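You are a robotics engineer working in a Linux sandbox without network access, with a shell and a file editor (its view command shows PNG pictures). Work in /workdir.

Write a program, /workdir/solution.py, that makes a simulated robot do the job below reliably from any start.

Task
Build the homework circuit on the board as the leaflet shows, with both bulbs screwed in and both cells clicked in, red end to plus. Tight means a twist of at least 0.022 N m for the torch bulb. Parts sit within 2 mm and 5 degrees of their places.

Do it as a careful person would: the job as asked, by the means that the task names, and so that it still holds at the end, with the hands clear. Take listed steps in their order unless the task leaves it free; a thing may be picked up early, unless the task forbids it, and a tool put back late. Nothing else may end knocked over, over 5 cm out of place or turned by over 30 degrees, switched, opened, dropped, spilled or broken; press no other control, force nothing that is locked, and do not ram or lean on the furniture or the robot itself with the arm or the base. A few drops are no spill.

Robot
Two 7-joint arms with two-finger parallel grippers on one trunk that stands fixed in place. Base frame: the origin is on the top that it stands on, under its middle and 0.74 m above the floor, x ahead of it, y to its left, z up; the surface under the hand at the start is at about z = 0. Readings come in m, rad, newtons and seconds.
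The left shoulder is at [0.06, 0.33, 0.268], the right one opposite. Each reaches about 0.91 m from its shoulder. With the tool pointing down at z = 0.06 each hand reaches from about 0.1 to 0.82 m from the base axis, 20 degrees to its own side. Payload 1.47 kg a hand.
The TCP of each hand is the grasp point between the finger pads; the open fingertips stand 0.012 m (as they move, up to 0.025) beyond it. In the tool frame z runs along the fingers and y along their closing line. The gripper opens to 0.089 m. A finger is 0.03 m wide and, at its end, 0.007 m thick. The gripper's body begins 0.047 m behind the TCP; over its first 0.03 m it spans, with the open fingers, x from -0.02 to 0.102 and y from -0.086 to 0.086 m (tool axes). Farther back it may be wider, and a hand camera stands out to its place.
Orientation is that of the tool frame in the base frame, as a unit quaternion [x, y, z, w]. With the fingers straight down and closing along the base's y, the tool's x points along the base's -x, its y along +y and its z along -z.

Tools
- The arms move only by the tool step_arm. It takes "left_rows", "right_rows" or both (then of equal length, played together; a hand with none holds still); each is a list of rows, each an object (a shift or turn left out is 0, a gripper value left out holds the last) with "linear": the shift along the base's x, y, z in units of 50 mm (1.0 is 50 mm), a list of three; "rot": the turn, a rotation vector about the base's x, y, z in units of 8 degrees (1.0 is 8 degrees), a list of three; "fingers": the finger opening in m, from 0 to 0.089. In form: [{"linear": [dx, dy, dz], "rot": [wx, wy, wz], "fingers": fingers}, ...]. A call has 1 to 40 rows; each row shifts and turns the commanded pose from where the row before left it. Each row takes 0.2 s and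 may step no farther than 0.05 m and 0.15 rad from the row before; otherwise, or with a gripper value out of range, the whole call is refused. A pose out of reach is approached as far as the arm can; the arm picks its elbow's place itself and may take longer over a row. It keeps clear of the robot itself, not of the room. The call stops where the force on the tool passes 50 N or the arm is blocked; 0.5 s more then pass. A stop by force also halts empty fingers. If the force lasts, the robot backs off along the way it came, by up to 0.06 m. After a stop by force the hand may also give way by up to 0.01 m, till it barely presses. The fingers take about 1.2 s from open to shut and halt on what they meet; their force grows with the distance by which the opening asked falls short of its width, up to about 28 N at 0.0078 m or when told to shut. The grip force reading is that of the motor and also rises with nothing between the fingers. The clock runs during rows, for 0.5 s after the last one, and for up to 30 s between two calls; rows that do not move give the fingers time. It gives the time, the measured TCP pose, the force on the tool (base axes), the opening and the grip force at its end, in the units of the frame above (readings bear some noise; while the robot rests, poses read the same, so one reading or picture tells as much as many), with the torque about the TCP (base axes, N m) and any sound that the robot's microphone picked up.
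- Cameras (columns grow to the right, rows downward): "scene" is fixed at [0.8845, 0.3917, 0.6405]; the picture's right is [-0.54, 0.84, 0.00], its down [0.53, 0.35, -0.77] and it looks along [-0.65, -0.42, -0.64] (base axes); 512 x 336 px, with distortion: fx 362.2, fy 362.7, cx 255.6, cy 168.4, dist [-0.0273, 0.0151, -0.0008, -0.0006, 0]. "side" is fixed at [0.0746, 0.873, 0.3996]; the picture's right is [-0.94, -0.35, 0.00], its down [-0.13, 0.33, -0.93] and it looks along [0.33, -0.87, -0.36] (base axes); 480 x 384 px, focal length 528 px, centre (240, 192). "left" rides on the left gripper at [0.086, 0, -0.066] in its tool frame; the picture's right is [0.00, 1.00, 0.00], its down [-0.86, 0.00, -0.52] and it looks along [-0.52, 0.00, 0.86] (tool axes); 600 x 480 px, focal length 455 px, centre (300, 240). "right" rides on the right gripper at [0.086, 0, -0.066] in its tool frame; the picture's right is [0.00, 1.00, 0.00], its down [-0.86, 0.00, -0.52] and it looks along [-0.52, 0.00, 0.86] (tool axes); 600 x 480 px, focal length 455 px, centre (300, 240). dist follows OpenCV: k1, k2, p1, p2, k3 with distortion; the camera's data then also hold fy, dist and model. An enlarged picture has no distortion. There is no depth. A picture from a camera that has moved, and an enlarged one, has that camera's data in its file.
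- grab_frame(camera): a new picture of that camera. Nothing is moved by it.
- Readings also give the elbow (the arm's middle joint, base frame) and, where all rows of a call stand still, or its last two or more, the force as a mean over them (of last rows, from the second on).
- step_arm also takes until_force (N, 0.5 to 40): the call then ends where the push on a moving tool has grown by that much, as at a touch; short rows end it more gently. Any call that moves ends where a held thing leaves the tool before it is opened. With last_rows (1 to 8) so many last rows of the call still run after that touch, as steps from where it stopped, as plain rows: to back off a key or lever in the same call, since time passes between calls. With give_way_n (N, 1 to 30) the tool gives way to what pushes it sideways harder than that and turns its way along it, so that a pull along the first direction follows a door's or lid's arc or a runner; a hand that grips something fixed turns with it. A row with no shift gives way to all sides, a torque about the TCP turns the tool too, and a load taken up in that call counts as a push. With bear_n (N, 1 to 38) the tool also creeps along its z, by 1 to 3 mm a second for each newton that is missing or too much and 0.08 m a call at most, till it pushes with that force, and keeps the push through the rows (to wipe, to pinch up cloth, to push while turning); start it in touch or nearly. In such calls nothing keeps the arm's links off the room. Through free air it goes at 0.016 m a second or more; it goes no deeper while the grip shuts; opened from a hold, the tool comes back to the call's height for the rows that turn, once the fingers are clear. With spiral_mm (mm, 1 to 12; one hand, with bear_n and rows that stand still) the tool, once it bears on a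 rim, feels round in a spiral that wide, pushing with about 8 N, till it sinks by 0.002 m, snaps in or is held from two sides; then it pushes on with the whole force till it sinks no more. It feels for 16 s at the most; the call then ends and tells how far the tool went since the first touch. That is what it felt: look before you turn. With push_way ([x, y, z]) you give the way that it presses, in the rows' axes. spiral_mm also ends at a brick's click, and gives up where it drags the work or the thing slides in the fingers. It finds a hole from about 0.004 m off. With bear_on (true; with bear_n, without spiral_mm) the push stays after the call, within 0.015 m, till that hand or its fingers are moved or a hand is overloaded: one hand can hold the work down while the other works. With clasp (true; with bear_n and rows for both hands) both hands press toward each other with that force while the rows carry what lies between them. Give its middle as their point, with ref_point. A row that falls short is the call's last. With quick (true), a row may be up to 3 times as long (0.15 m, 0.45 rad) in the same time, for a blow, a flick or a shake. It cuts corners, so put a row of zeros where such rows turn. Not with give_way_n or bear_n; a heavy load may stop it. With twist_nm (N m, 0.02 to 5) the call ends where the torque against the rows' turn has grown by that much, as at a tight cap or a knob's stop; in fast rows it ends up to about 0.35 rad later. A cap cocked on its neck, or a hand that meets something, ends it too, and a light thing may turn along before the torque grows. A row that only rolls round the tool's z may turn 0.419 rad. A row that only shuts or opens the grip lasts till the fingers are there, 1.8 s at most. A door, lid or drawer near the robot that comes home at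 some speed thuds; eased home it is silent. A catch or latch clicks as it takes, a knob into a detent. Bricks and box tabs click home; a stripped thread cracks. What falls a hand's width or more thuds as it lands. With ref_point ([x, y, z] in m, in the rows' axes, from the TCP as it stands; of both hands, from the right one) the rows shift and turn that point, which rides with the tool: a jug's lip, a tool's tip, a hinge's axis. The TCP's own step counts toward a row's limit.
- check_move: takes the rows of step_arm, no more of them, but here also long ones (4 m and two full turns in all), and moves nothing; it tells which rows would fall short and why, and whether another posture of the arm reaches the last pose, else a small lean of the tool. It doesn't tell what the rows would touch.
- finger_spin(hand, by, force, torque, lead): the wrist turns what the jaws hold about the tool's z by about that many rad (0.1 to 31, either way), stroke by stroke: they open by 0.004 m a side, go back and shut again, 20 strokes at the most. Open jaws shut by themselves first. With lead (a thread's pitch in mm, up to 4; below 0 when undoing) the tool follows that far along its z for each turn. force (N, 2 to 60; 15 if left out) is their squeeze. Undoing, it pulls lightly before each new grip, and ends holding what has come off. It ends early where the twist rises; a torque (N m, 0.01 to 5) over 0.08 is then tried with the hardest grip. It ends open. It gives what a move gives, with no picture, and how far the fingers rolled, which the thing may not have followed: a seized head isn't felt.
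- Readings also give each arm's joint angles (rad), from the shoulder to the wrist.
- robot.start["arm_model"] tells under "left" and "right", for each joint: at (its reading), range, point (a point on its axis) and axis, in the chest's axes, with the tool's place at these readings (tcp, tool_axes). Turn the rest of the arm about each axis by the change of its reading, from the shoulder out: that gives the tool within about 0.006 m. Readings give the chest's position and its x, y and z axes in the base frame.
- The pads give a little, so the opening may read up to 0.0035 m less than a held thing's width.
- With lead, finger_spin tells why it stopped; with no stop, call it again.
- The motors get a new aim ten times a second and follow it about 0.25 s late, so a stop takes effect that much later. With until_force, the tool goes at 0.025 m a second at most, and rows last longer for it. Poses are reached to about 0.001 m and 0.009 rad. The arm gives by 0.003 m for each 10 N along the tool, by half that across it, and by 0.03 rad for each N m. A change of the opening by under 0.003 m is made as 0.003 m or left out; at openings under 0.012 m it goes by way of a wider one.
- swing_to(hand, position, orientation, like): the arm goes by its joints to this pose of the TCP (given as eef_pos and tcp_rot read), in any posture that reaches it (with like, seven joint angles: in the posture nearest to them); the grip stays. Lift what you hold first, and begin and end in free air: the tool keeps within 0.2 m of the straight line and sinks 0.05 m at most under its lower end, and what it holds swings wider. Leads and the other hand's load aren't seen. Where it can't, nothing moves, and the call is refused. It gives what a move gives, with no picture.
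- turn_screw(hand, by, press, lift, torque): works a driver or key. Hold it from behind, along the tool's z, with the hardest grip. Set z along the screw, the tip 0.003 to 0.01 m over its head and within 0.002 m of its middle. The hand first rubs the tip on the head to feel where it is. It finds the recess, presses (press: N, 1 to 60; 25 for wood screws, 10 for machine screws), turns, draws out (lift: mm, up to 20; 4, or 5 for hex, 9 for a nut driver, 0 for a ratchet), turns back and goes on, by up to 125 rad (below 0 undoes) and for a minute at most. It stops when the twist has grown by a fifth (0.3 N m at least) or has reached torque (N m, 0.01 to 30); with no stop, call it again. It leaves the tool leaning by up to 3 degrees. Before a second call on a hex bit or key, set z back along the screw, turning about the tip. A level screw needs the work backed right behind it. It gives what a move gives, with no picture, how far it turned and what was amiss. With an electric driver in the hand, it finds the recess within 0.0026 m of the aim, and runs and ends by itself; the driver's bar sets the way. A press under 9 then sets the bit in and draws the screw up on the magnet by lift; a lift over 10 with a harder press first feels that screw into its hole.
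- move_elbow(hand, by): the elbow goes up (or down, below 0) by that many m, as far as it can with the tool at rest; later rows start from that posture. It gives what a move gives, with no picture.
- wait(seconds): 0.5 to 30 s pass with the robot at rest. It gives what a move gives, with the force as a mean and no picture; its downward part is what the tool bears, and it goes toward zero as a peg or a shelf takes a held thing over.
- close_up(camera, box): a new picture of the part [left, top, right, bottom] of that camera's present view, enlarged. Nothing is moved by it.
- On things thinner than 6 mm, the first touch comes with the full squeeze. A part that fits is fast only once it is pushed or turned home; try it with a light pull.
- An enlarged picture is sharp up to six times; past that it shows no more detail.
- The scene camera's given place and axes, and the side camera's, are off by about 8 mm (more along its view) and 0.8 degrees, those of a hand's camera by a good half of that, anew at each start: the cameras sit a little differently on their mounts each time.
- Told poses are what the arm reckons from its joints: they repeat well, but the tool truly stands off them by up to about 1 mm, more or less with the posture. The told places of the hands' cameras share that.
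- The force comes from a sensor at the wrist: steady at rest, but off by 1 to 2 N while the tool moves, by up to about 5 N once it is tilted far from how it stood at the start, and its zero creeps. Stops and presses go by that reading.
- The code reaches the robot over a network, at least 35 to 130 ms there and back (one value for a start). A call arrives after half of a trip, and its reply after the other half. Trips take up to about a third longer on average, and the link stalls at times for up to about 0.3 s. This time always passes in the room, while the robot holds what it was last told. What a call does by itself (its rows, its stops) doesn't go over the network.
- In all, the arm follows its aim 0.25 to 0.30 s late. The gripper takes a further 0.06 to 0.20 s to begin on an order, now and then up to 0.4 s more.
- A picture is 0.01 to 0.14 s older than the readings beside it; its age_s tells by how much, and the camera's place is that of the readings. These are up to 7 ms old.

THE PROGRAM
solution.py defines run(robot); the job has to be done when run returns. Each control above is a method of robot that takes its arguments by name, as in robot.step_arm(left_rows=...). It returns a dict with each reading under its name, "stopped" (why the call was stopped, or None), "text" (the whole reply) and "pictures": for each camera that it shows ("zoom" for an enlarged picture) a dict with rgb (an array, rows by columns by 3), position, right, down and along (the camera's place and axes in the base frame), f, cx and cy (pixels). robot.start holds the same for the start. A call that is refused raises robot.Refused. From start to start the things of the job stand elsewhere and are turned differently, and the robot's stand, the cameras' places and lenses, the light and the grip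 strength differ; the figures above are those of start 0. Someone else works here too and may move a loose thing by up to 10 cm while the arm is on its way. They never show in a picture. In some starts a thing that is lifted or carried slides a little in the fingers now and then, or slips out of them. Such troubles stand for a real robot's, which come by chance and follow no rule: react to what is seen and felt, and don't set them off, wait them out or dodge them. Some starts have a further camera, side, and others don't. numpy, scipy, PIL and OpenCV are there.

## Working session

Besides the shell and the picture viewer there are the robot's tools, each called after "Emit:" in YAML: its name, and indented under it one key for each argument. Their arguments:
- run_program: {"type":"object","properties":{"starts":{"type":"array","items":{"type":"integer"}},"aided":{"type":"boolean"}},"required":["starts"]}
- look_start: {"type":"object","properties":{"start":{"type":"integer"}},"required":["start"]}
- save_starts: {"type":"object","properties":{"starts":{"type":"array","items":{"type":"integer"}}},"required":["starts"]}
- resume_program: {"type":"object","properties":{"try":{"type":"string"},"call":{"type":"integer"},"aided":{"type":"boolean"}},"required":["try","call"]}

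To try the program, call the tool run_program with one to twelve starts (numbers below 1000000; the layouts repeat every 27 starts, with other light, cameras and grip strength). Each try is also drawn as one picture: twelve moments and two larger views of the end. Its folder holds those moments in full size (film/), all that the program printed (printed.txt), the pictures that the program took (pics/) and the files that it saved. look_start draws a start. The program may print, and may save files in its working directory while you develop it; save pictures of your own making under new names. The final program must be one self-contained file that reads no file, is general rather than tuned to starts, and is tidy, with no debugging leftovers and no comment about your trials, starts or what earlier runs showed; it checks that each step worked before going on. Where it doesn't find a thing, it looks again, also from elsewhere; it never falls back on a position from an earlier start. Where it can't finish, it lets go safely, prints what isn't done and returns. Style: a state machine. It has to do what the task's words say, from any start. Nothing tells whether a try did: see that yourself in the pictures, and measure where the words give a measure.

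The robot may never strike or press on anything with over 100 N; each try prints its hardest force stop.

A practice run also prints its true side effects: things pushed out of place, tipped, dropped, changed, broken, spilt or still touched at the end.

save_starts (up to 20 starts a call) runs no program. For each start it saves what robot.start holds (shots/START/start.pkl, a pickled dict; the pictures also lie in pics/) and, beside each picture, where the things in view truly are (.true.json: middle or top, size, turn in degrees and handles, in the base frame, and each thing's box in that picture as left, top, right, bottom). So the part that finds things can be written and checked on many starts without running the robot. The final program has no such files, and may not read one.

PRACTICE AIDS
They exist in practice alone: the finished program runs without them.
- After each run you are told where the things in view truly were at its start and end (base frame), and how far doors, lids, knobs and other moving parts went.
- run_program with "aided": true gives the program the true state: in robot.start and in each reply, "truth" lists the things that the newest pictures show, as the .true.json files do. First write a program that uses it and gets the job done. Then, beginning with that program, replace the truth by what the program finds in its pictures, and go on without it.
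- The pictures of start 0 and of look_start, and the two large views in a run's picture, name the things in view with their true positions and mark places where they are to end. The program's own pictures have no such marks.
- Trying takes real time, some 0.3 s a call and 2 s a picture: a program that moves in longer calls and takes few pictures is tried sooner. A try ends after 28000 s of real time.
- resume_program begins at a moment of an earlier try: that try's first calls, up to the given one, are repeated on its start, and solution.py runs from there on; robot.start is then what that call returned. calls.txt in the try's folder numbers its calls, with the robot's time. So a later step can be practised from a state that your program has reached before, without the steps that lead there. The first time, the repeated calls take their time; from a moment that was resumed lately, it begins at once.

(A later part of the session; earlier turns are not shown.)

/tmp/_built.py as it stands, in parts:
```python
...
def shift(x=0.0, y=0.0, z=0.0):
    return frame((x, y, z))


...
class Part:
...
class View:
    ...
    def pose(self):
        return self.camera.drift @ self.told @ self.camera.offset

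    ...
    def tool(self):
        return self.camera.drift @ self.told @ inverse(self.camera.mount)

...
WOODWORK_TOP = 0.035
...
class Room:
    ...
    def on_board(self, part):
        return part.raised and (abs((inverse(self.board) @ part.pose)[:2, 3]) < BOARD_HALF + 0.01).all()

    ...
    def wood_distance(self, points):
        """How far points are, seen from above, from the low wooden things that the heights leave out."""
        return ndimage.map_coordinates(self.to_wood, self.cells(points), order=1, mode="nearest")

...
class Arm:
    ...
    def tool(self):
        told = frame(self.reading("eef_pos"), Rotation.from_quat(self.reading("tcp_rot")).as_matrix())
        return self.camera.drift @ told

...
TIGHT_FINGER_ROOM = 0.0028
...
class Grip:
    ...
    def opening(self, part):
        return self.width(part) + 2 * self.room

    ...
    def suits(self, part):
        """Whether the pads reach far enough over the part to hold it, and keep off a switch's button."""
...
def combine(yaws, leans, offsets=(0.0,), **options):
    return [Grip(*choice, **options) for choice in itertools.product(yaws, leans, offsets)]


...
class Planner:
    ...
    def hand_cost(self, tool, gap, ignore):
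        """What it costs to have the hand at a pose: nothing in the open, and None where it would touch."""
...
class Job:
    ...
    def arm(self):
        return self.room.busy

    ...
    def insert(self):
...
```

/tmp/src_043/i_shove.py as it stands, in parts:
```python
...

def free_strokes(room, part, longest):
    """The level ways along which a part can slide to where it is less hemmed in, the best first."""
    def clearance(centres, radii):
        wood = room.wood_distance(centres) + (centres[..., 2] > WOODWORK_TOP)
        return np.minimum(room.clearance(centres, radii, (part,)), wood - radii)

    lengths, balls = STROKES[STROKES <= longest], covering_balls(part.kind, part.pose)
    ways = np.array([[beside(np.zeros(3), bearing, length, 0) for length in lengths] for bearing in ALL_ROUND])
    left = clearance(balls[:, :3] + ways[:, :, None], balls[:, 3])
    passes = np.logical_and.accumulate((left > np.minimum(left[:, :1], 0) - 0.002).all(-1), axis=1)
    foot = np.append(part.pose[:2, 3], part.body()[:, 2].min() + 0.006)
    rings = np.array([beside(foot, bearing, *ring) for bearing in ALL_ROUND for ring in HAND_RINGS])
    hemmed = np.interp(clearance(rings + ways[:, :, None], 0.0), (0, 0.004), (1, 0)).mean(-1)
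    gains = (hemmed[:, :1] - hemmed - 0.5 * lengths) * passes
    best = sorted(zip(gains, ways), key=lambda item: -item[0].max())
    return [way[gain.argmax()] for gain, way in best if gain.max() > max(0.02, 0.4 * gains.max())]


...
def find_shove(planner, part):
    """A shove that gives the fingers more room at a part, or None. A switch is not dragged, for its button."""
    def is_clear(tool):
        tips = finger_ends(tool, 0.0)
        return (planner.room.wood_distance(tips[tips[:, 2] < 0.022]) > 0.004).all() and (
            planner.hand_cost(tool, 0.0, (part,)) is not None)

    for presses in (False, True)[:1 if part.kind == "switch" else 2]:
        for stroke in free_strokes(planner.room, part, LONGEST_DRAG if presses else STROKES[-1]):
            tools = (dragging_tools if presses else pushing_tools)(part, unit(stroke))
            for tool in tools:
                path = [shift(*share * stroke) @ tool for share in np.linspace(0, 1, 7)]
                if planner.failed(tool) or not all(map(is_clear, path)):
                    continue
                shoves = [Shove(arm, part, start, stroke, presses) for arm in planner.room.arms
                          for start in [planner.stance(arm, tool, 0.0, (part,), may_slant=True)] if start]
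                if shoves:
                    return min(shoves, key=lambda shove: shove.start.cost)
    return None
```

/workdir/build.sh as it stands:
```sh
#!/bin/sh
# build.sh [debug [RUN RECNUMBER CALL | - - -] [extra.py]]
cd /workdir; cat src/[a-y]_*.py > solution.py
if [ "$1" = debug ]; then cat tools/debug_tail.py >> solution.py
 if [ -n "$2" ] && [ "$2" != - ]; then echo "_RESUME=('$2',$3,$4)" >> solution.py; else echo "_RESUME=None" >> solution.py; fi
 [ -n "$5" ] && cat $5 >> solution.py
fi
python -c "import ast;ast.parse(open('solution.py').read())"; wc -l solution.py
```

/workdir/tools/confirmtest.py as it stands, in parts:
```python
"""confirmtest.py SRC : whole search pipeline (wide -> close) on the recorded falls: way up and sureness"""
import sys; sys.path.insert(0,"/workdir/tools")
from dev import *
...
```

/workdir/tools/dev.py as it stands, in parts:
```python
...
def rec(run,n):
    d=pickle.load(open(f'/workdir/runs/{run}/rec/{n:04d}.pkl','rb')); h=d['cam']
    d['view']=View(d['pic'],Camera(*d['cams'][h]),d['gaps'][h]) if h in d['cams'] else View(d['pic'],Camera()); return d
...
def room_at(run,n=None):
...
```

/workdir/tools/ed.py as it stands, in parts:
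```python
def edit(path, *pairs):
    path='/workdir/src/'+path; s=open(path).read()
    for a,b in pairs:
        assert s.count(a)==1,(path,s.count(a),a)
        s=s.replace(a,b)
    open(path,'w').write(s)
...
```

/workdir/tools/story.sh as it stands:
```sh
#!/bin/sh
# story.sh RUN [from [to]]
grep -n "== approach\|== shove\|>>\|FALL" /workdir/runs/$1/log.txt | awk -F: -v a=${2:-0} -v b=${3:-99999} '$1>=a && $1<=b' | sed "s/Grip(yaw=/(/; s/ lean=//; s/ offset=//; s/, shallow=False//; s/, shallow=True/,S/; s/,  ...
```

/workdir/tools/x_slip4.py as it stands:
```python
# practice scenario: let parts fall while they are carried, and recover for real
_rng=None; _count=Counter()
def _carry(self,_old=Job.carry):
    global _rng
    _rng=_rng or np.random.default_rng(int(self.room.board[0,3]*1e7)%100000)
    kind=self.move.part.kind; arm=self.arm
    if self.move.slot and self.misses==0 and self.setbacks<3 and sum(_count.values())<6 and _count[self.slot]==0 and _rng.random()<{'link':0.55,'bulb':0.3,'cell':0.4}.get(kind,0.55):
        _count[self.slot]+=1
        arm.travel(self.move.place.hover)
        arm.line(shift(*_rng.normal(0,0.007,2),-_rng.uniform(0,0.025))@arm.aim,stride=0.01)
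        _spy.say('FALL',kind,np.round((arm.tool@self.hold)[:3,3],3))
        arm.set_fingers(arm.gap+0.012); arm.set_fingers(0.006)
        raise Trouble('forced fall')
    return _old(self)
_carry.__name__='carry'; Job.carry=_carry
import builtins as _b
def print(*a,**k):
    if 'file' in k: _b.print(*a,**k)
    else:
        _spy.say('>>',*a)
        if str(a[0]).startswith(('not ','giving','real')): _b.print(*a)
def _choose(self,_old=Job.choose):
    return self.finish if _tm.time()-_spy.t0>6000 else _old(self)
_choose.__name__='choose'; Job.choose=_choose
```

```bash
cd /workdir && cat > /tmp/e1.py <<'E'
import sys; sys.path.insert(0,"/workdir/tools")
from ed import *
edit('i_shove.py',('''def free_strokes(room, part, longest):
    """The level ways along which a part can slide to where it is less hemmed in, the best first."""
    def clearance(centres, radii):
        wood = room.wood_distance(centres) + (centres[..., 2] > WOODWORK_TOP)
        return np.minimum(room.clearance(centres, radii, (part,)), wood - radii)
''','''def clear_grips(planner, part, ways):
    """How many plain grips have room once a part has slid along each of these ways."""
    grips = [grip for shallow in {False, part.raised}
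             for grip in combine((0, 90), (0,), (0.0, 0.007, -0.007), room=TIGHT_FINGER_ROOM, shallow=shallow)]
    hands = [(grip.tool(part), grip.opening(part)) for grip in grips if grip.suits(part)]
    return [sum(planner.hand_cost(shift(*way) @ tool, gap, (part,)) is not None for tool, gap in hands) for way in ways]


def free_strokes(planner, part, longest):
    """The level ways along which a part can slide to where it is less hemmed in, the best first."""
    def clearance(centres, radii):
        wood = planner.room.wood_distance(centres) + (centres[..., 2] > WOODWORK_TOP)
        return np.minimum(planner.room.clearance(centres, radii, (part,)), wood - radii)
'''),('''    gains = (hemmed[:, :1] - hemmed - 0.5 * lengths) * passes
''','''    hemmed[passes] -= 0.02 * np.minimum(clear_grips(planner, part, ways[passes]), 5)
    gains = (hemmed[:, :1] - hemmed - 0.5 * lengths) * passes
'''),('free_strokes(planner.room, part,','free_strokes(planner, part,'))
E
python /tmp/e1.py; cat > tools/shovetest.py <<'E'
import sys; sys.path.insert(0,"/workdir/tools")
from dev import *
import re
def show(m): return 'NONE' if m is None else '%s %s %s'%(m.arm.hand[0],'DRAG' if m.presses else 'PUSH',np.round(m.stroke[:2]*1000))
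cases=[]
for f in sorted(glob.glob('/workdir/runs/0[34]*/log.txt')):
    run=f.split('/')[-2]; L=open(f).read().split('\n')
    for i,l in enumerate(L):
        if l.startswith('== shove'):
            n=next((int(x.split()[0]) for x in L[i:] if 'grab_frame' in x),None)
            if n and os.path.exists(f'/workdir/runs/{run}/rec/{n:04d}.pkl'): cases.append((run,n,l))
for run,n,l in cases+[('044_start983722',527,None)]:
    try: room=room_at(run,n)
    except Exception as e: print(run,'skip'); continue
    if l: part=Part(*rec(run,n)['part']); room.parts.append(part)
    else: part=[p for p in room.parts if p.kind=='holder' and abs(p.pose[0,3]-.28)<.015][0]
    t=time.time(); pl=Planner(room); a=show(find_shove(pl,part)); t=time.time()-t
    keep=find_shove.__globals__['clear_grips']; find_shove.__globals__['clear_grips']=lambda p,q,w:np.zeros(len(w)); b=show(find_shove(pl,part)); find_shove.__globals__['clear_grips']=keep
    print(run,n,part.kind,'board' if room.on_board(part) else '','| old',b,'| new',a,'%.0fs'%t,flush=True)
E
timeout 570 python tools/shovetest.py
```

```text
035_start150 847 bulb  | old l DRAG [ -0. -20.] | new l DRAG [ -0. -20.] 5s
035_start150 961 bulb  | old l DRAG [ -0. -20.] | new l DRAG [ -0. -20.] 5s
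035_start152 488 cell board | old l PUSH [-17.  62.] | new l PUSH [-17.  62.] 2s
035_start152 530 cell board | old r DRAG [-16.   0.] | new r DRAG [-16.   0.] 3s
035_start152 573 cell board | old r PUSH [-10. -17.] | new r PUSH [-10. -17.] 3s
035_start152 997 bulb board | old l DRAG [-19.  -5.] | new l DRAG [-19.  -5.] 3s
035_start152 1030 bulb board | old l DRAG [-12.  -3.] | new l DRAG [-12.  -3.] 4s
035_start152 1072 bulb board | old l PUSH [-6.  6.] | new l PUSH [-8.  8.] 3s
035_start153 1276 bulb  | old l DRAG [ -0. -20.] | new l DRAG [ -0. -20.] 5s
037_start155 561 bulb  | old l PUSH [60.  0.] | new NONE 3s
043_start114747 772 cell board | old l PUSH [-10.  17.] | new l PUSH [-10.  17.] 1s
043_start114747 1186 bulb  | old l PUSH [ -6. -10.] | new l PUSH [ -6. -10.] 1s
043_start246071 556 link board | old l PUSH [ 20. -20.] | new l PUSH [-40.  40.] 1s
043_start246071 595 link board | old r PUSH [ 20. -20.] | new r PUSH [ 20. -20.] 1s
043_start246071 637 link board | old r PUSH [ 17. -17.] | new r PUSH [ 17. -17.] 1s
043_start246071 680 link board | old r PUSH [ 20. -20.] | new r PUSH [ 17. -17.] 1s
043_start246071 721 link board | old r PUSH [ 20. -20.] | new r PUSH [ 20. -20.] 1s
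043_start246071 1243 bulb  | old l PUSH [44.  0.] | new NONE 3s
043_start422031 793 link board | old l PUSH [ 12. -46.] | new l PUSH [ 12. -46.] 1s
043_start422031 826 link board | old l PUSH [ 8. 14.] | new l PUSH [  6. -23.] 1s
043_start422031 858 link board | old l PUSH [17. 10.] | new l PUSH [17. 10.] 1s
043_start422031 892 link board | old l PUSH [17. 10.] | new l PUSH [17. 10.] 1s
043_start422031 933 link board | old l PUSH [17. 10.] | new l PUSH [17. 10.] 1s
043_start728915 1453 cell  | old l DRAG [-19.   5.] | new l DRAG [-19.   5.] 2s
043_start768638 1782 bulb board | old r PUSH [17. 10.] | new r PUSH [17. 10.] 1s
044_start983722 504 holder board | old r PUSH [-7. -4.] | new r PUSH [-10.  -6.] 2s
044_start983722 527 holder board | old NONE | new l PUSH [-7. -4.] 3s
```

```bash
cd /workdir && cat > /tmp/e1.py <<'E'
import sys; sys.path.insert(0,"/workdir/tools")
from ed import *
edit('i_shove.py',('''    """How many plain grips have room once a part has slid along each of these ways."""
    grips = [grip for shallow in {False, part.raised}
''','''    """How many plain grips have room once a part on the board has slid along each of these ways."""
    grips = [grip for shallow in (False, True)
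'''),('''    hemmed[passes] -= 0.02 * np.minimum(clear_grips(planner, part, ways[passes]), 5)
''','''    if planner.room.on_board(part):
        hemmed[passes] -= 0.02 * np.minimum(clear_grips(planner, part, ways[passes]), 5)
'''))
E
python /tmp/e1.py; grep -n "== \|grab_frame" runs/044_start983722/log.txt | sed -n '/t=7[0-9][0-9]/,$p' | head -24; sed -n 525,529p runs/044_start983722/calls.txt; ./build.sh debug 044_start983722 527 527
```

```text
335:== choose t=701
336:== shove t=705 holder right PUSH [ 0.283 -0.075  0.021] [-0.007 -0.004  0.   ] tool [ 0.299 -0.042  0.053] [-0.1   0.18 -0.98]
343:== search t=720
346:504 grab_frame right
347:508 grab_frame right
348:512 grab_frame right
353:516 grab_frame right
354:520 grab_frame right
355:523 grab_frame right
356:== choose t=754
357:== make_room t=755
359:527 grab_frame right
360:530 grab_frame right
361:534 grab_frame right
362:== choose t=770
363:== make_room t=772
365:538 grab_frame right
366:541 grab_frame right
367:545 grab_frame right
368:== choose t=788
369:== make_room t=790
371:549 grab_frame right
372:553 grab_frame right
373:557 grab_frame right
525 802.4 s swing_to
526 803.5 s wait
527 803.5 s grab_frame
528 805.3 s swing_to
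529 806.4 s wait
2530 solution.py
```

Emit:
resume_program:
  try: "044_start983722"
  call: 527
  aided: true

```text
start 983722: the program ran to its end; ended at 1852 s after 629 calls; force stops 0; side effects: none; picture: runs/045_start983722/film.png
truly, at the start (base frame, m): blue link middle [0.195, 0.096, 0.008], turned 9.0 degrees; blue link middle [0.389, 0.133, 0.008], turned 19.0 degrees; blue link middle [0.362, 0.257, 0.008], turned 63.0 degrees; blue link middle [0.283, 0.237, 0.008], turned -106.0 degrees; blue link middle [0.169, -0.027, 0.008], turned 69.0 degrees; red switch block middle [0.175, -0.236, 0.014], turned -160.0 degrees; green resistor block middle [0.306, 0.112, 0.011], turned -47.0 degrees; yellow bulb holder middle [0.439, -0.369, 0.013], turned 170.0 degrees; yellow bulb holder middle [0.153, -0.145, 0.013], turned 7.0 degrees; torch bulb middle [0.311, -0.259, 0.007], turned -120.0 degrees; red-tipped cell middle [0.574, -0.36, 0.007], turned 169.0 degrees; torch bulb middle [0.338, -0.35, 0.012], turned 79.0 degrees; red-tipped cell middle [0.239, -0.386, 0.007], turned 146.0 degrees; circuit leaflet middle [0.589, -0.074, 0.133], turned -81.0 degrees; bulb and cell rack middle [0.336, -0.347, 0.007], turned -83.0 degrees; wooden push knob middle [0.365, 0.325, 0.017], turned -90.0 degrees
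truly, at the end (base frame, m): blue link middle [0.35, -0.185, 0.02], turned 180.0 degrees; blue link middle [0.28, -0.045, 0.02], turned 0.0 degrees; blue link middle [0.35, 0.025, 0.02], turned 0.0 degrees; blue link middle [0.315, -0.01, 0.02], turned 90.0 degrees; blue link middle [0.315, -0.15, 0.02], turned 90.0 degrees; red switch block middle [0.385, -0.151, 0.026], turned -90.0 degrees; green resistor block middle [0.28, -0.115, 0.023], turned 0.0 degrees; yellow bulb holder middle [0.245, -0.08, 0.025], turned 91.0 degrees; yellow bulb holder middle [0.315, -0.08, 0.025], turned -90.0 degrees; torch bulb middle [0.315, -0.08, 0.043], turned -28.0 degrees; red-tipped cell middle [0.385, -0.01, 0.023], turned -90.0 degrees; torch bulb middle [0.245, -0.08, 0.043], turned 111.0 degrees; red-tipped cell middle [0.385, -0.08, 0.023], turned -90.0 degrees; red crossbar middle [0.212, 0.77, 0.007], turned -90.0 degrees; pillar block middle [0.325, 0.722, 0.013], turned 0.0 degrees
real 1095 s, 1155 calls, 97 pictures
```

```bash
cd /workdir; tools/story.sh 045_start983722 | cut -c1-140 | head -8; ./build.sh debug - - - tools/x_slip4.py
```

```text
2:== shove t=5 holder l PUSH [ 0.28 -0.077 0.021] [-0.007 -0.004 0. ] tool [ 0.295 -0.046 0.053] [-0.1 0.18 -0.98]
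45:holder l (210,0,0.011,n) TABLE cost 3.5 [ 0.277 -0.079 0.021] 
77:holder l (90,-12,-0.011,n) TABLE cost 2.1 [ 0.161 -0.104 0.009] 
109:holder l (0,0,0.0) slot cost 0.5 [ 0.169 -0.105 0.008] 
145:link r (180,0,0.0) slot cost 0.4 [0.363 0.258 0.008] 
182:link r (180,0,0.0) slot cost 0.4 [0.283 0.238 0.008] 
217:link l (0,0,0.0) slot cost 0.5 [0.389 0.134 0.008] 
253:link l (0,0,0.0) slot cost 0.4 [ 0.169 -0.026 0.008] 
2554 solution.py
```

Emit:
run_program:
  starts: [685945,199406,996204,138091,132476,391434,905407,967859]
  aided: true

```text
start 685945: the program ran to its end; ended at 2272 s after 1378 calls; force stops 10, the hardest at 72 N; side effects: none; picture: runs/046_start685945/film.png
truly, at the start (base frame, m): blue link middle [0.411, 0.302, 0.008], turned -164.0 degrees; blue link middle [0.167, -0.048, 0.008], turned 60.0 degrees; blue link middle [0.206, 0.284, 0.008], turned 63.0 degrees; blue link middle [0.474, 0.235, 0.008], turned -116.0 degrees; blue link middle [0.484, 0.38, 0.008], turned 102.0 degrees; red switch block middle [0.229, -0.214, 0.014], turned 8.0 degrees; green resistor block middle [0.312, 0.267, 0.011], turned -124.0 degrees; yellow bulb holder middle [0.138, -0.119, 0.013], turned 41.0 degrees; yellow bulb holder middle [0.294, -0.27, 0.013], turned -59.0 degrees; torch bulb middle [0.424, 0.024, 0.007], turned -19.0 degrees; red-tipped cell middle [0.308, -0.115, 0.007], turned -64.0 degrees; torch bulb middle [0.395, -0.263, 0.007], turned 106.0 degrees; red-tipped cell middle [0.196, 0.089, 0.007], turned -90.0 degrees; circuit leaflet middle [0.598, -0.027, 0.133], turned -91.0 degrees; wooden push knob middle [0.365, 0.475, 0.017], turned -90.0 degrees; white piston middle [0.34, 0.565, 0.066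], turned -90.0 degrees
truly, at the end (base frame, m): blue link middle [0.28, 0.105, 0.02], turned 0.0 degrees; blue link middle [0.315, 0.14, 0.02], turned 90.0 degrees; blue link middle [0.35, -0.035, 0.02], turned 180.0 degrees; blue link middle [0.35, 0.175, 0.02], turned 0.0 degrees; blue link middle [0.315, 0.0, 0.02], turned -90.0 degrees; red switch block middle [0.385, 0.0, 0.026], turned 90.0 degrees; green resistor block middle [0.28, 0.035, 0.023], turned -180.0 degrees; yellow bulb holder middle [0.245, 0.07, 0.025], turned -89.0 degrees; yellow bulb holder middle [0.315, 0.069, 0.025], turned 90.0 degrees; torch bulb middle [0.245, 0.07, 0.043], turned -133.0 degrees; red-tipped cell middle [0.385, 0.07, 0.023], turned -90.0 degrees; torch bulb middle [0.315, 0.069, 0.043], turned 10.0 degrees; red-tipped cell middle [0.385, 0.14, 0.023], turned -90.0 degrees; steel barrel middle [0.245, 0.565, 0.045], turned -90.0 degrees; white piston middle [0.34, 0.565, 0.066], turned -90.0 degrees
real 2213 s, 1377 calls, 208 pictures

start 199406: the program ran to its end; ended at 2382 s after 1399 calls; force stops 0; side effects: none; picture: runs/046_start199406/film.png
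truly, at the start (base frame, m): blue link middle [0.291, -0.264, 0.008], turned -56.0 degrees; blue link middle [0.427, 0.094, 0.008], turned -125.0 degrees; blue link middle [0.353, 0.097, 0.008], turned 90.0 degrees; blue link middle [0.276, 0.174, 0.008], turned 92.0 degrees; blue link middle [0.406, 0.239, 0.008], turned -127.0 degrees; red switch block middle [0.128, -0.06, 0.014], turned 171.0 degrees; green resistor block middle [0.131, 0.2, 0.011], turned -173.0 degrees; yellow bulb holder middle [0.161, -0.428, 0.013], turned 154.0 degrees; yellow bulb holder middle [0.258, -0.443, 0.013], turned -123.0 degrees; torch bulb middle [0.463, -0.138, 0.007], turned 82.0 degrees; red-tipped cell middle [0.111, -0.165, 0.007], turned -36.0 degrees; torch bulb middle [0.113, -0.233, 0.007], turned -97.0 degrees; red-tipped cell middle [0.46, -0.223, 0.007], turned -82.0 degrees; bulb and cell rack middle [0.395, -0.323, 0.007], turned -90.0 degrees; wooden push knob middle [0.365, 0.325, 0.017], turned -90.0 degrees; circuit leaflet middle [0.615, -0.08, 0.133], turned -93.0 degrees
truly, at the end (base frame, m): blue link middle [0.315, -0.01, 0.02], turned 90.0 degrees; blue link middle [0.35, 0.025, 0.02], turned 0.0 degrees; blue link middle [0.28, -0.045, 0.02], turned -180.0 degrees; blue link middle [0.315, -0.151, 0.02], turned 90.0 degrees; blue link middle [0.35, -0.185, 0.02], turned -180.0 degrees; red switch block middle [0.385, -0.15, 0.026], turned -90.0 degrees; green resistor block middle [0.28, -0.115, 0.023], turned 180.0 degrees; yellow bulb holder middle [0.245, -0.08, 0.025], turned 91.0 degrees; yellow bulb holder middle [0.315, -0.081, 0.025], turned 90.0 degrees; torch bulb middle [0.315, -0.081, 0.043], turned 32.0 degrees; red-tipped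 cell middle [0.385, -0.01, 0.023], turned -90.0 degrees; torch bulb middle [0.245, -0.08, 0.043], turned 70.0 degrees; red-tipped cell middle [0.385, -0.08, 0.023], turned -90.0 degrees; pillar block middle [0.325, 0.722, 0.013], turned 0.0 degrees
real 2358 s, 1399 calls, 219 pictures

start 996204: the program ran to its end; ended at 1486 s after 871 calls; force stops 0; side effects: none; picture: runs/046_start996204/film.png
truly, at the start (base frame, m): blue link middle [0.077, -0.056, 0.008], turned -58.0 degrees; blue link middle [0.018, 0.191, 0.008], turned -2.0 degrees; blue link middle [0.296, 0.279, 0.008], turned 144.0 degrees; blue link middle [0.111, 0.18, 0.008], turned 109.0 degrees; blue link middle [0.417, 0.119, 0.008], turned -25.0 degrees; red switch block middle [0.494, -0.29, 0.014], turned -115.0 degrees; green resistor block middle [0.368, 0.331, 0.011], turned -177.0 degrees; yellow bulb holder middle [0.169, -0.37, 0.013], turned -168.0 degrees; yellow bulb holder middle [0.415, -0.112, 0.013], turned -17.0 degrees; torch bulb middle [0.433, -0.215, 0.007], turned -167.0 degrees; red-tipped cell middle [0.214, -0.266, 0.007], turned -152.0 degrees; torch bulb middle [0.099, -0.207, 0.007], turned -88.0 degrees; red-tipped cell middle [0.097, -0.117, 0.007], turned 33.0 degrees; circuit leaflet middle [0.566, -0.01, 0.133], turned -89.0 degrees; bulb and cell rack middle [0.345, -0.223, 0.007], turned -90.0 degrees; wooden push knob middle [0.315, 0.425, 0.017], turned -90.0 degrees
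truly, at the end (base frame, m): blue link middle [0.3, -0.085, 0.02], turned -180.0 degrees; blue link middle [0.265, -0.05, 0.02], turned 90.0 degrees; blue link middle [0.3, 0.125, 0.02], turned 0.0 degrees; blue link middle [0.23, 0.055, 0.02], turned 180.0 degrees; blue link middle [0.265, 0.09, 0.02], turned -89.0 degrees; red switch block middle [0.335, -0.05, 0.026], turned -90.0 degrees; green resistor block middle [0.23, -0.015, 0.023], turned 180.0 degrees; yellow bulb holder middle [0.195, 0.02, 0.025], turned -90.0 degrees; yellow bulb holder middle [0.265, 0.019, 0.025], turned -91.0 degrees; torch bulb middle [0.265, 0.019, 0.043], turned 7.0 degrees; red-tipped cell middle [0.335, 0.09, 0.023], turned -90.0 degrees; torch bulb middle [0.195, 0.02, 0.043], turned -72.0 degrees; red-tipped cell middle [0.335, 0.02, 0.023], turned -90.0 degrees; steel barrel middle [0.195, 0.515, 0.045], turned -90.0 degrees; red crossbar middle [0.162, 0.87, 0.007], turned -90.0 degrees; white piston middle [0.29, 0.515, 0.066], turned -90.0 degrees
real 1509 s, 870 calls, 136 pictures

start 138091: the program ran to its end; ended at 2218 s after 1389 calls; force stops 0; side effects: none; picture: runs/046_start138091/film.png
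truly, at the start (base frame, m): blue link middle [0.288, 0.217, 0.008], turned 165.0 degrees; blue link middle [0.083, 0.2, 0.008], turned 166.0 degrees; blue link middle [0.33, 0.133, 0.008], turned -64.0 degrees; blue link middle [0.19, -0.137, 0.008], turned 104.0 degrees; blue link middle [0.198, 0.097, 0.008], turned -101.0 degrees; red switch block middle [0.294, -0.373, 0.014], turned -62.0 degrees; green resistor block middle [0.41, 0.259, 0.011], turned 131.0 degrees; yellow bulb holder middle [0.274, -0.299, 0.013], turned 23.0 degrees; yellow bulb holder middle [0.52, -0.337, 0.013], turned 25.0 degrees; torch bulb middle [0.598, -0.354, 0.007], turned -78.0 degrees; red-tipped cell middle [0.109, -0.063, 0.007], turned -98.0 degrees; torch bulb middle [0.205, -0.421, 0.007], turned 62.0 degrees; red-tipped cell middle [0.122, -0.134, 0.007], turned -73.0 degrees; circuit leaflet middle [0.599, 0.007, 0.133], turned -91.0 degrees; bulb and cell rack middle [0.395, -0.323, 0.007], turned -90.0 degrees; wooden push knob middle [0.365, 0.325, 0.017], turned -90.0 degrees
truly, at the end (base frame, m): blue link middle [0.35, 0.025, 0.02], turned 0.0 degrees; blue link middle [0.35, -0.185, 0.02], turned 0.0 degrees; blue link middle [0.28, -0.045, 0.02], turned 0.0 degrees; blue link middle [0.315, -0.15, 0.02], turned 89.0 degrees; blue link middle [0.315, -0.01, 0.02], turned -90.0 degrees; red switch block middle [0.385, -0.15, 0.026], turned -90.0 degrees; green resistor block middle [0.28, -0.115, 0.023], turned 180.0 degrees; yellow bulb holder middle [0.245, -0.08, 0.025], turned 91.0 degrees; yellow bulb holder middle [0.315, -0.08, 0.025], turned 90.0 degrees; torch bulb middle [0.245, -0.08, 0.043], turned 109.0 degrees; red-tipped cell middle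 [0.385, -0.08, 0.023], turned -90.0 degrees; torch bulb middle [0.315, -0.08, 0.043], turned 29.0 degrees; red-tipped cell middle [0.385, -0.01, 0.023], turned -90.0 degrees
real 2186 s, 1389 calls, 229 pictures

start 132476: the program ran to its end; ended at 1762 s after 1097 calls; force stops 0; side effects: none; picture: runs/046_start132476/film.png
truly, at the start (base frame, m): blue link middle [0.395, 0.861, 0.008], turned -95.0 degrees; blue link middle [0.249, 0.768, 0.008], turned 74.0 degrees; blue link middle [0.141, 0.54, 0.008], turned -164.0 degrees; blue link middle [0.19, 0.723, 0.008], turned 148.0 degrees; blue link middle [0.434, 0.585, 0.008], turned -103.0 degrees; red switch block middle [0.54, 0.31, 0.014], turned 156.0 degrees; green resistor block middle [0.147, 0.813, 0.011], turned -6.0 degrees; yellow bulb holder middle [0.265, 0.168, 0.013], turned -180.0 degrees; yellow bulb holder middle [0.299, 0.323, 0.013], turned 162.0 degrees; torch bulb middle [0.163, 0.457, 0.007], turned -103.0 degrees; red-tipped cell middle [0.187, 0.336, 0.007], turned -166.0 degrees; torch bulb middle [0.434, 0.405, 0.007], turned -78.0 degrees; red-tipped cell middle [0.283, 0.12, 0.007], turned 47.0 degrees; white plug middle [0.559, 0.11, 0.005], turned 0.0 degrees; bulb and cell rack middle [0.395, 0.277, 0.007], turned -90.0 degrees; yellow plug middle [0.525, -0.155, 0.006], turned 0.0 degrees
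truly, at the end (base frame, m): blue link middle [0.35, 0.625, 0.02], turned -180.0 degrees; blue link middle [0.35, 0.415, 0.02], turned 180.0 degrees; blue link middle [0.315, 0.45, 0.02], turned -90.0 degrees; blue link middle [0.315, 0.59, 0.02], turned -90.0 degrees; blue link middle [0.28, 0.555, 0.02], turned 180.0 degrees; red switch block middle [0.385, 0.45, 0.026], turned -90.0 degrees; green resistor block middle [0.28, 0.485, 0.023], turned 180.0 degrees; yellow bulb holder middle [0.315, 0.52, 0.025], turned -91.0 degrees; yellow bulb holder middle [0.245, 0.52, 0.025], turned -91.0 degrees; torch bulb middle [0.315, 0.52, 0.043], turned 30.0 degrees; red-tipped cell middle [0.385, 0.59, 0.023], turned -90.0 degrees; torch bulb middle [0.245, 0.52, 0.043], turned 106.0 degrees; red-tipped cell middle [0.385, 0.52, 0.023], turned -91.0 degrees
real 1733 s, 1095 calls, 184 pictures

start 391434: the program ran to its end; ended at 2353 s after 1399 calls; force stops 0; side effects: none; picture: runs/046_start391434/film.png
truly, at the start (base frame, m): blue link middle [0.35, 0.128, 0.008], turned 155.0 degrees; blue link middle [0.363, 0.199, 0.008], turned -67.0 degrees; blue link middle [0.241, 0.104, 0.008], turned -13.0 degrees; blue link middle [0.159, -0.083, 0.008], turned 133.0 degrees; blue link middle [0.105, 0.154, 0.008], turned -175.0 degrees; red switch block middle [0.169, -0.445, 0.014], turned 134.0 degrees; green resistor block middle [0.1, -0.023, 0.011], turned -167.0 degrees; yellow bulb holder middle [0.092, -0.175, 0.013], turned 14.0 degrees; yellow bulb holder middle [0.342, -0.237, 0.013], turned 1.0 degrees; torch bulb middle [0.387, -0.336, 0.012], turned -34.0 degrees; red-tipped cell middle [0.078, -0.072, 0.007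], turned 163.0 degrees; torch bulb middle [0.2, -0.261, 0.007], turned -144.0 degrees; red-tipped cell middle [0.515, -0.336, 0.007], turned -36.0 degrees; bulb and cell rack middle [0.378, -0.332, 0.007], turned -81.0 degrees; circuit leaflet middle [0.575, -0.029, 0.133], turned -87.0 degrees; white plug middle [0.559, -0.49, 0.005], turned 0.0 degrees
truly, at the end (base frame, m): blue link middle [0.35, 0.025, 0.02], turned 0.0 degrees; blue link middle [0.28, -0.045, 0.02], turned 0.0 degrees; blue link middle [0.315, -0.15, 0.02], turned 90.0 degrees; blue link middle [0.315, -0.01, 0.02], turned -90.0 degrees; blue link middle [0.35, -0.185, 0.02], turned 0.0 degrees; red switch block middle [0.385, -0.15, 0.026], turned -90.0 degrees; green resistor block middle [0.28, -0.115, 0.023], turned -180.0 degrees; yellow bulb holder middle [0.315, -0.08, 0.025], turned -90.0 degrees; yellow bulb holder middle [0.245, -0.081, 0.025], turned 89.0 degrees; torch bulb middle [0.245, -0.081, 0.043], turned 108.0 degrees; red-tipped cell middle [0.385, -0.01, 0.023], turned -90.0 degrees; torch bulb middle [0.315, -0.08, 0.043], turned 31.0 degrees; red-tipped cell middle [0.385, -0.08, 0.023], turned -90.0 degrees; red crossbar middle [0.212, 0.77, 0.007], turned -90.0 degrees; pillar block middle [0.325, 0.722, 0.013], turned 0.0 degrees; white filling horn middle [0.311, 0.807, 0.013], turned -90.0 degrees
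real 2246 s, 1399 calls, 227 pictures

start 905407: the program ran to its end; ended at 2392 s after 1448 calls; force stops 0; side effects: none; picture: runs/046_start905407/film.png
truly, at the start (base frame, m): blue link middle [0.234, 0.211, 0.008], turned -150.0 degrees; blue link middle [0.173, 0.079, 0.008], turned -103.0 degrees; blue link middle [0.316, 0.238, 0.008], turned -90.0 degrees; blue link middle [0.324, 0.352, 0.008], turned -143.0 degrees; blue link middle [0.101, 0.219, 0.008], turned 151.0 degrees; red switch block middle [0.114, -0.09, 0.014], turned 93.0 degrees; green resistor block middle [0.441, 0.237, 0.011], turned 15.0 degrees; yellow bulb holder middle [0.309, -0.181, 0.013], turned 37.0 degrees; yellow bulb holder middle [0.23, -0.31, 0.013], turned -21.0 degrees; torch bulb middle [0.453, -0.3, 0.007], turned -71.0 degrees; red-tipped cell middle [0.12, -0.224, 0.007], turned -129.0 degrees; torch bulb middle [0.307, -0.337, 0.007], turned 56.0 degrees; red-tipped cell middle [0.155, 0.009, 0.007], turned -122.0 degrees; wooden push knob middle [0.365, 0.425, 0.017], turned -90.0 degrees; bulb and cell rack middle [0.395, -0.223, 0.007], turned -90.0 degrees; circuit leaflet middle [0.599, 0.111, 0.133], turned -95.0 degrees
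truly, at the end (base frame, m): blue link middle [0.28, 0.055, 0.02], turned 0.0 degrees; blue link middle [0.315, 0.09, 0.02], turned -90.0 degrees; blue link middle [0.35, 0.125, 0.02], turned 0.0 degrees; blue link middle [0.315, -0.05, 0.02], turned 90.0 degrees; blue link middle [0.35, -0.085, 0.02], turned -180.0 degrees; red switch block middle [0.385, -0.05, 0.026], turned -90.0 degrees; green resistor block middle [0.28, -0.015, 0.023], turned 0.0 degrees; yellow bulb holder middle [0.315, 0.019, 0.025], turned -91.0 degrees; yellow bulb holder middle [0.245, 0.02, 0.025], turned -89.0 degrees; torch bulb middle [0.245, 0.02, 0.043], turned 75.0 degrees; red-tipped cell middle [0.385, 0.09, 0.023], turned -90.0 degrees; torch bulb middle [0.315, 0.019, 0.043], turned -32.0 degrees; red-tipped cell middle [0.385, 0.02, 0.023], turned -90.0 degrees; steel barrel middle [0.245, 0.515, 0.045], turned -90.0 degrees
real 2289 s, 1448 calls, 239 pictures

start 967859: the program ran to its end; ended at 2085 s after 1286 calls; force stops 0; side effects: none; picture: runs/046_start967859/film.png
truly, at the start (base frame, m): blue link middle [0.363, 0.318, 0.008], turned -62.0 degrees; blue link middle [0.223, 0.223, 0.008], turned -112.0 degrees; blue link middle [0.444, 0.079, 0.008], turned -95.0 degrees; blue link middle [0.16, 0.141, 0.008], turned 10.0 degrees; blue link middle [0.346, 0.246, 0.008], turned -107.0 degrees; red switch block middle [0.298, -0.345, 0.014], turned -50.0 degrees; green resistor block middle [0.09, 0.236, 0.011], turned 145.0 degrees; yellow bulb holder middle [0.154, -0.143, 0.013], turned -65.0 degrees; yellow bulb holder middle [0.155, -0.238, 0.013], turned -118.0 degrees; torch bulb middle [0.453, -0.121, 0.007],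 turned 58.0 degrees; red-tipped cell middle [0.187, -0.04, 0.007], turned 29.0 degrees; torch bulb middle [0.311, -0.17, 0.007], turned -37.0 degrees; red-tipped cell middle [0.269, -0.208, 0.007], turned 93.0 degrees; wooden push knob middle [0.365, 0.425, 0.017], turned -90.0 degrees; rubber buffer middle [0.3, 0.425, 0.007], turned -90.0 degrees; white piston middle [0.34, 0.515, 0.066], turned -90.0 degrees
truly, at the end (base frame, m): blue link middle [0.35, -0.085, 0.02], turned 0.0 degrees; blue link middle [0.315, -0.05, 0.02], turned -90.0 degrees; blue link middle [0.28, 0.055, 0.02], turned 179.0 degrees; blue link middle [0.315, 0.09, 0.02], turned 89.0 degrees; blue link middle [0.35, 0.125, 0.02], turned 0.0 degrees; red switch block middle [0.385, -0.05, 0.026], turned -90.0 degrees; green resistor block middle [0.28, -0.015, 0.023], turned 180.0 degrees; yellow bulb holder middle [0.315, 0.019, 0.025], turned 89.0 degrees; yellow bulb holder middle [0.245, 0.02, 0.025], turned 90.0 degrees; torch bulb middle [0.245, 0.02, 0.043], turned 90.0 degrees; red-tipped cell middle [0.385, 0.09, 0.023], turned -90.0 degrees; torch bulb middle [0.315, 0.019, 0.043], turned -12.0 degrees; red-tipped cell middle [0.385, 0.02, 0.023], turned -89.0 degrees; steel barrel middle [0.245, 0.515, 0.045], turned -90.0 degrees
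real 2049 s, 1286 calls, 198 pictures
```

```bash
cd /workdir; tools/story.sh 046_start685945 | cut -c1-170; grep -n "50 N\|force on\|passed\|blocked" runs/046_start685945/log.txt | grep -v "until_force" | cut -c1-260 | head -20
```

```text
58:switch l (180,0,-0.006) slot cost 1.3 [ 0.229 -0.213 0.008] 
68:>> the fingers did not get hold of the switch
84:switch r (270,30,0.0) TABLE cost 3.6 [ 0.155 -0.225 0.008] 
107:switch l (0,0,0.0) slot cost 0.4 [ 0.24 -0.109 0.008] 
121:FALL switch [ 0.398 -0.001 0.05 ]
148:switch r (180,0,-0.006) slot cost 1.3 [0.397 0.006 0.02 ] 
161:>> grasp: the switch did not come up with the hand: stopped in row 4 (right hand): the force on the tool passed its limit at 6
167:>> carry: the right arm did not get to where it was sent: stopped (right hand): the force on the tool passed its limit at 50 N
174:>> carry: the right arm did not get to where it was sent: stopped (right hand): the force on the tool passed its limit at 55 N
181:>> carry: the right arm did not get to where it was sent: stopped (right hand): the force on the tool passed its limit at 53 N
188:>> carry: the right arm did not get to where it was sent: stopped (right hand): the force on the tool passed its limit at 55 N
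213:switch l (0,30,0.006) slot cost 1.8 [0.397 0.007 0.02 ] 
249:resistor r (180,0,0.0) slot cost 0.4 [0.312 0.268 0.008] 
285:holder l (180,0,0.0) slot cost 0.4 [ 0.294 -0.268 0.008] 
320:holder l (180,0,0.0) slot cost 0.8 [ 0.138 -0.118 0.008] 
333:FALL holder [0.249 0.072 0.055]
356:holder r (180,0,0.0,n) TABLE cost 0.5 [0.27 0.072 0.021] 
377:holder r (270,-12,-0.011,n) TABLE cost 2.1 [0.16 0.031 0.009] 
409:holder r (0,0,0.0) slot cost 0.5 [0.173 0.039 0.008] 
446:link r (180,0,0.0) slot cost 0.5 [0.474 0.236 0.008] 
481:link l (0,0,0.0) slot cost 0.6 [ 0.168 -0.047 0.008] 
495:FALL link [0.318 0.155 0.059]
517:link r (0,0,-0.006) slot cost 0.9 [0.317 0.15 0.029] 
554:link l (180,0,0.0) slot cost 0.7 [0.411 0.304 0.008] 
590:link l (0,0,0.006) slot cost 0.8 [0.483 0.382 0.008] 
606:FALL link [0.322 0.016 0.06 ]
629:link r (270,36,-0.007,n) TABLE cost 1.6 [0.363 0.008 0.02 ] 
649:link l (180,0,0.0) slot cost 0.4 [0.46 0.071 0.008] 
685:link l (0,30,0.006) slot cost 3.9 [0.206 0.285 0.008] 
698:FALL link [ 0.348 -0.034 0.064]
720:link l (180,0,0.0,n) TABLE cost 0.4 [ 0.338 -0.092 0.008] 
741:link l (90,-12,-0.007,n) TABLE cost 5.6 [0.46 0.071 0.008] 
775:link r (270,-12,-0.011,n) TABLE cost 4.3 [0.46 0.144 0.009] 
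808:link l (0,0,0.0) slot cost 0.4 [0.445 0.132 0.008] 
843:cell l (180,0,0.0) slot cost 1.1 [ 0.308 -0.114 0.007] 
857:FALL cell [0.379 0.066 0.061]
879:cell r (180,0,0.014) TABLE cost 1.9 [0.404 0.08 0.022] 
900:cell r (180,0,0.0) slot cost 1.2 [0.46 0.071 0.007] 
943:cell r (270,0,0.0) TABLE cost 1.2 [0.197 0.09 0.007] 
964:cell r (180,0,0.0) slot cost 1.1 [0.16 0.091 0.007] 
1007:bulb l (60,-12,-0.007,n) TABLE cost 7.8 [ 0.399 -0.258 0.007] 
1040:bulb r (180,50,0.0) slot cost 2.3 [ 0.258 -0.112 0.007] 
1081:bulb l (270,0,0.011) TABLE cost 1.8 [0.424 0.019 0.007] 
1103:bulb l (180,50,0.0) slot cost 2.1 [0.16 0.011 0.008] 
1164:>> real 2213 s, 1377 calls, 208 pictures
160:301 step_arm r 7  [0.3963, -0.0006, 0.0413] F [1.4, 0.1, 0.3] gap 0.0179 27.5 stopped in row 4 (right hand): the force on the tool passed its limit at 63 N (the readings are from after the stop); the commanded pose is now the measured one
161:>> grasp: the switch did not come up with the hand: stopped in row 4 (right hand): the force on the tool passed its limit at 63 N (the readings are from after the stop); the commanded pose is now the measured one
163:302 step_arm r 4  [0.3959, -0.0007, 0.0422] F [0.9, 0.0, -0.1] gap 0.0179 28.3 stopped in row 4 (right hand): the force on the tool passed its limit at 66 N (the readings are from after the stop); the commanded pose is now the measured one
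166:303 swing_to r 0  [0.3956, -0.0008, 0.0425] F [0.9, 0.0, 0.1] gap 0.0179 28.2 stopped (right hand): the force on the tool passed its limit at 50 N (the readings are from after the stop); the commanded pose is now the measured one
167:>> carry: the right arm did not get to where it was sent: stopped (right hand): the force on the tool passed its limit at 50 N (the readings are from after the stop); the commanded pose is now the measured one
169:304 step_arm r 5  [0.3954, -0.001, 0.0434] F [0.3, -0.4, 0.6] gap 0.0179 27.2 stopped in row 4 (right hand): the force on the tool passed its limit at 68 N (the readings are from after the stop); the commanded pose is now the measured one
173:305 swing_to r 0  [0.3956, -0.0009, 0.0436] F [0.2, 0.0, 0.1] gap 0.0179 27.8 stopped (right hand): the force on the tool passed its limit at 55 N (the readings are from after the stop); the commanded pose is now the measured one
174:>> carry: the right arm did not get to where it was sent: stopped (right hand): the force on the tool passed its limit at 55 N (the readings are from after the stop); the commanded pose is now the measured one
176:306 step_arm r 4  [0.3953, -0.0008, 0.0443] F [0.4, -0.1, -0.3] gap 0.0179 28.1 stopped in row 4 (right hand): the force on the tool passed its limit at 65 N (the readings are from after the stop); the commanded pose is now the measured one
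180:307 swing_to r 0  [0.3955, -0.0008, 0.0445] F [0.0, -0.1, -0.1] gap 0.0179 27.7 stopped (right hand): the force on the tool passed its limit at 53 N (the readings are from after the stop); the commanded pose is now the measured one
181:>> carry: the right arm did not get to where it was sent: stopped (right hand): the force on the tool passed its limit at 53 N (the readings are from after the stop); the commanded pose is now the measured one
183:308 step_arm r 4  [0.3952, -0.0011, 0.0458] F [-0.3, -0.7, 0.2] gap 0.0179 28.1 stopped in row 4 (right hand): the force on the tool passed its limit at 72 N (the readings are from after the stop); the commanded pose is now the measured one
187:309 swing_to r 0  [0.3956, -0.001, 0.0463] F [0.2, 0.1, -0.2] gap 0.0179 28.2 stopped (right hand): the force on the tool passed its limit at 55 N (the readings are from after the stop); the commanded pose is now the measured one
188:>> carry: the right arm did not get to where it was sent: stopped (right hand): the force on the tool passed its limit at 55 N (the readings are from after the stop); the commanded pose is now the measured one
1015:1220 step_arm l 1  [0.3965, -0.2495, 0.0325] F [-0.2, 1.6, 4.7] gap 0.0182 25.1 stopped in row 1 (left hand): the force on the tool passed its limit at 50 N (the readings are from after the stop); the commanded pose is now the measured one
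```

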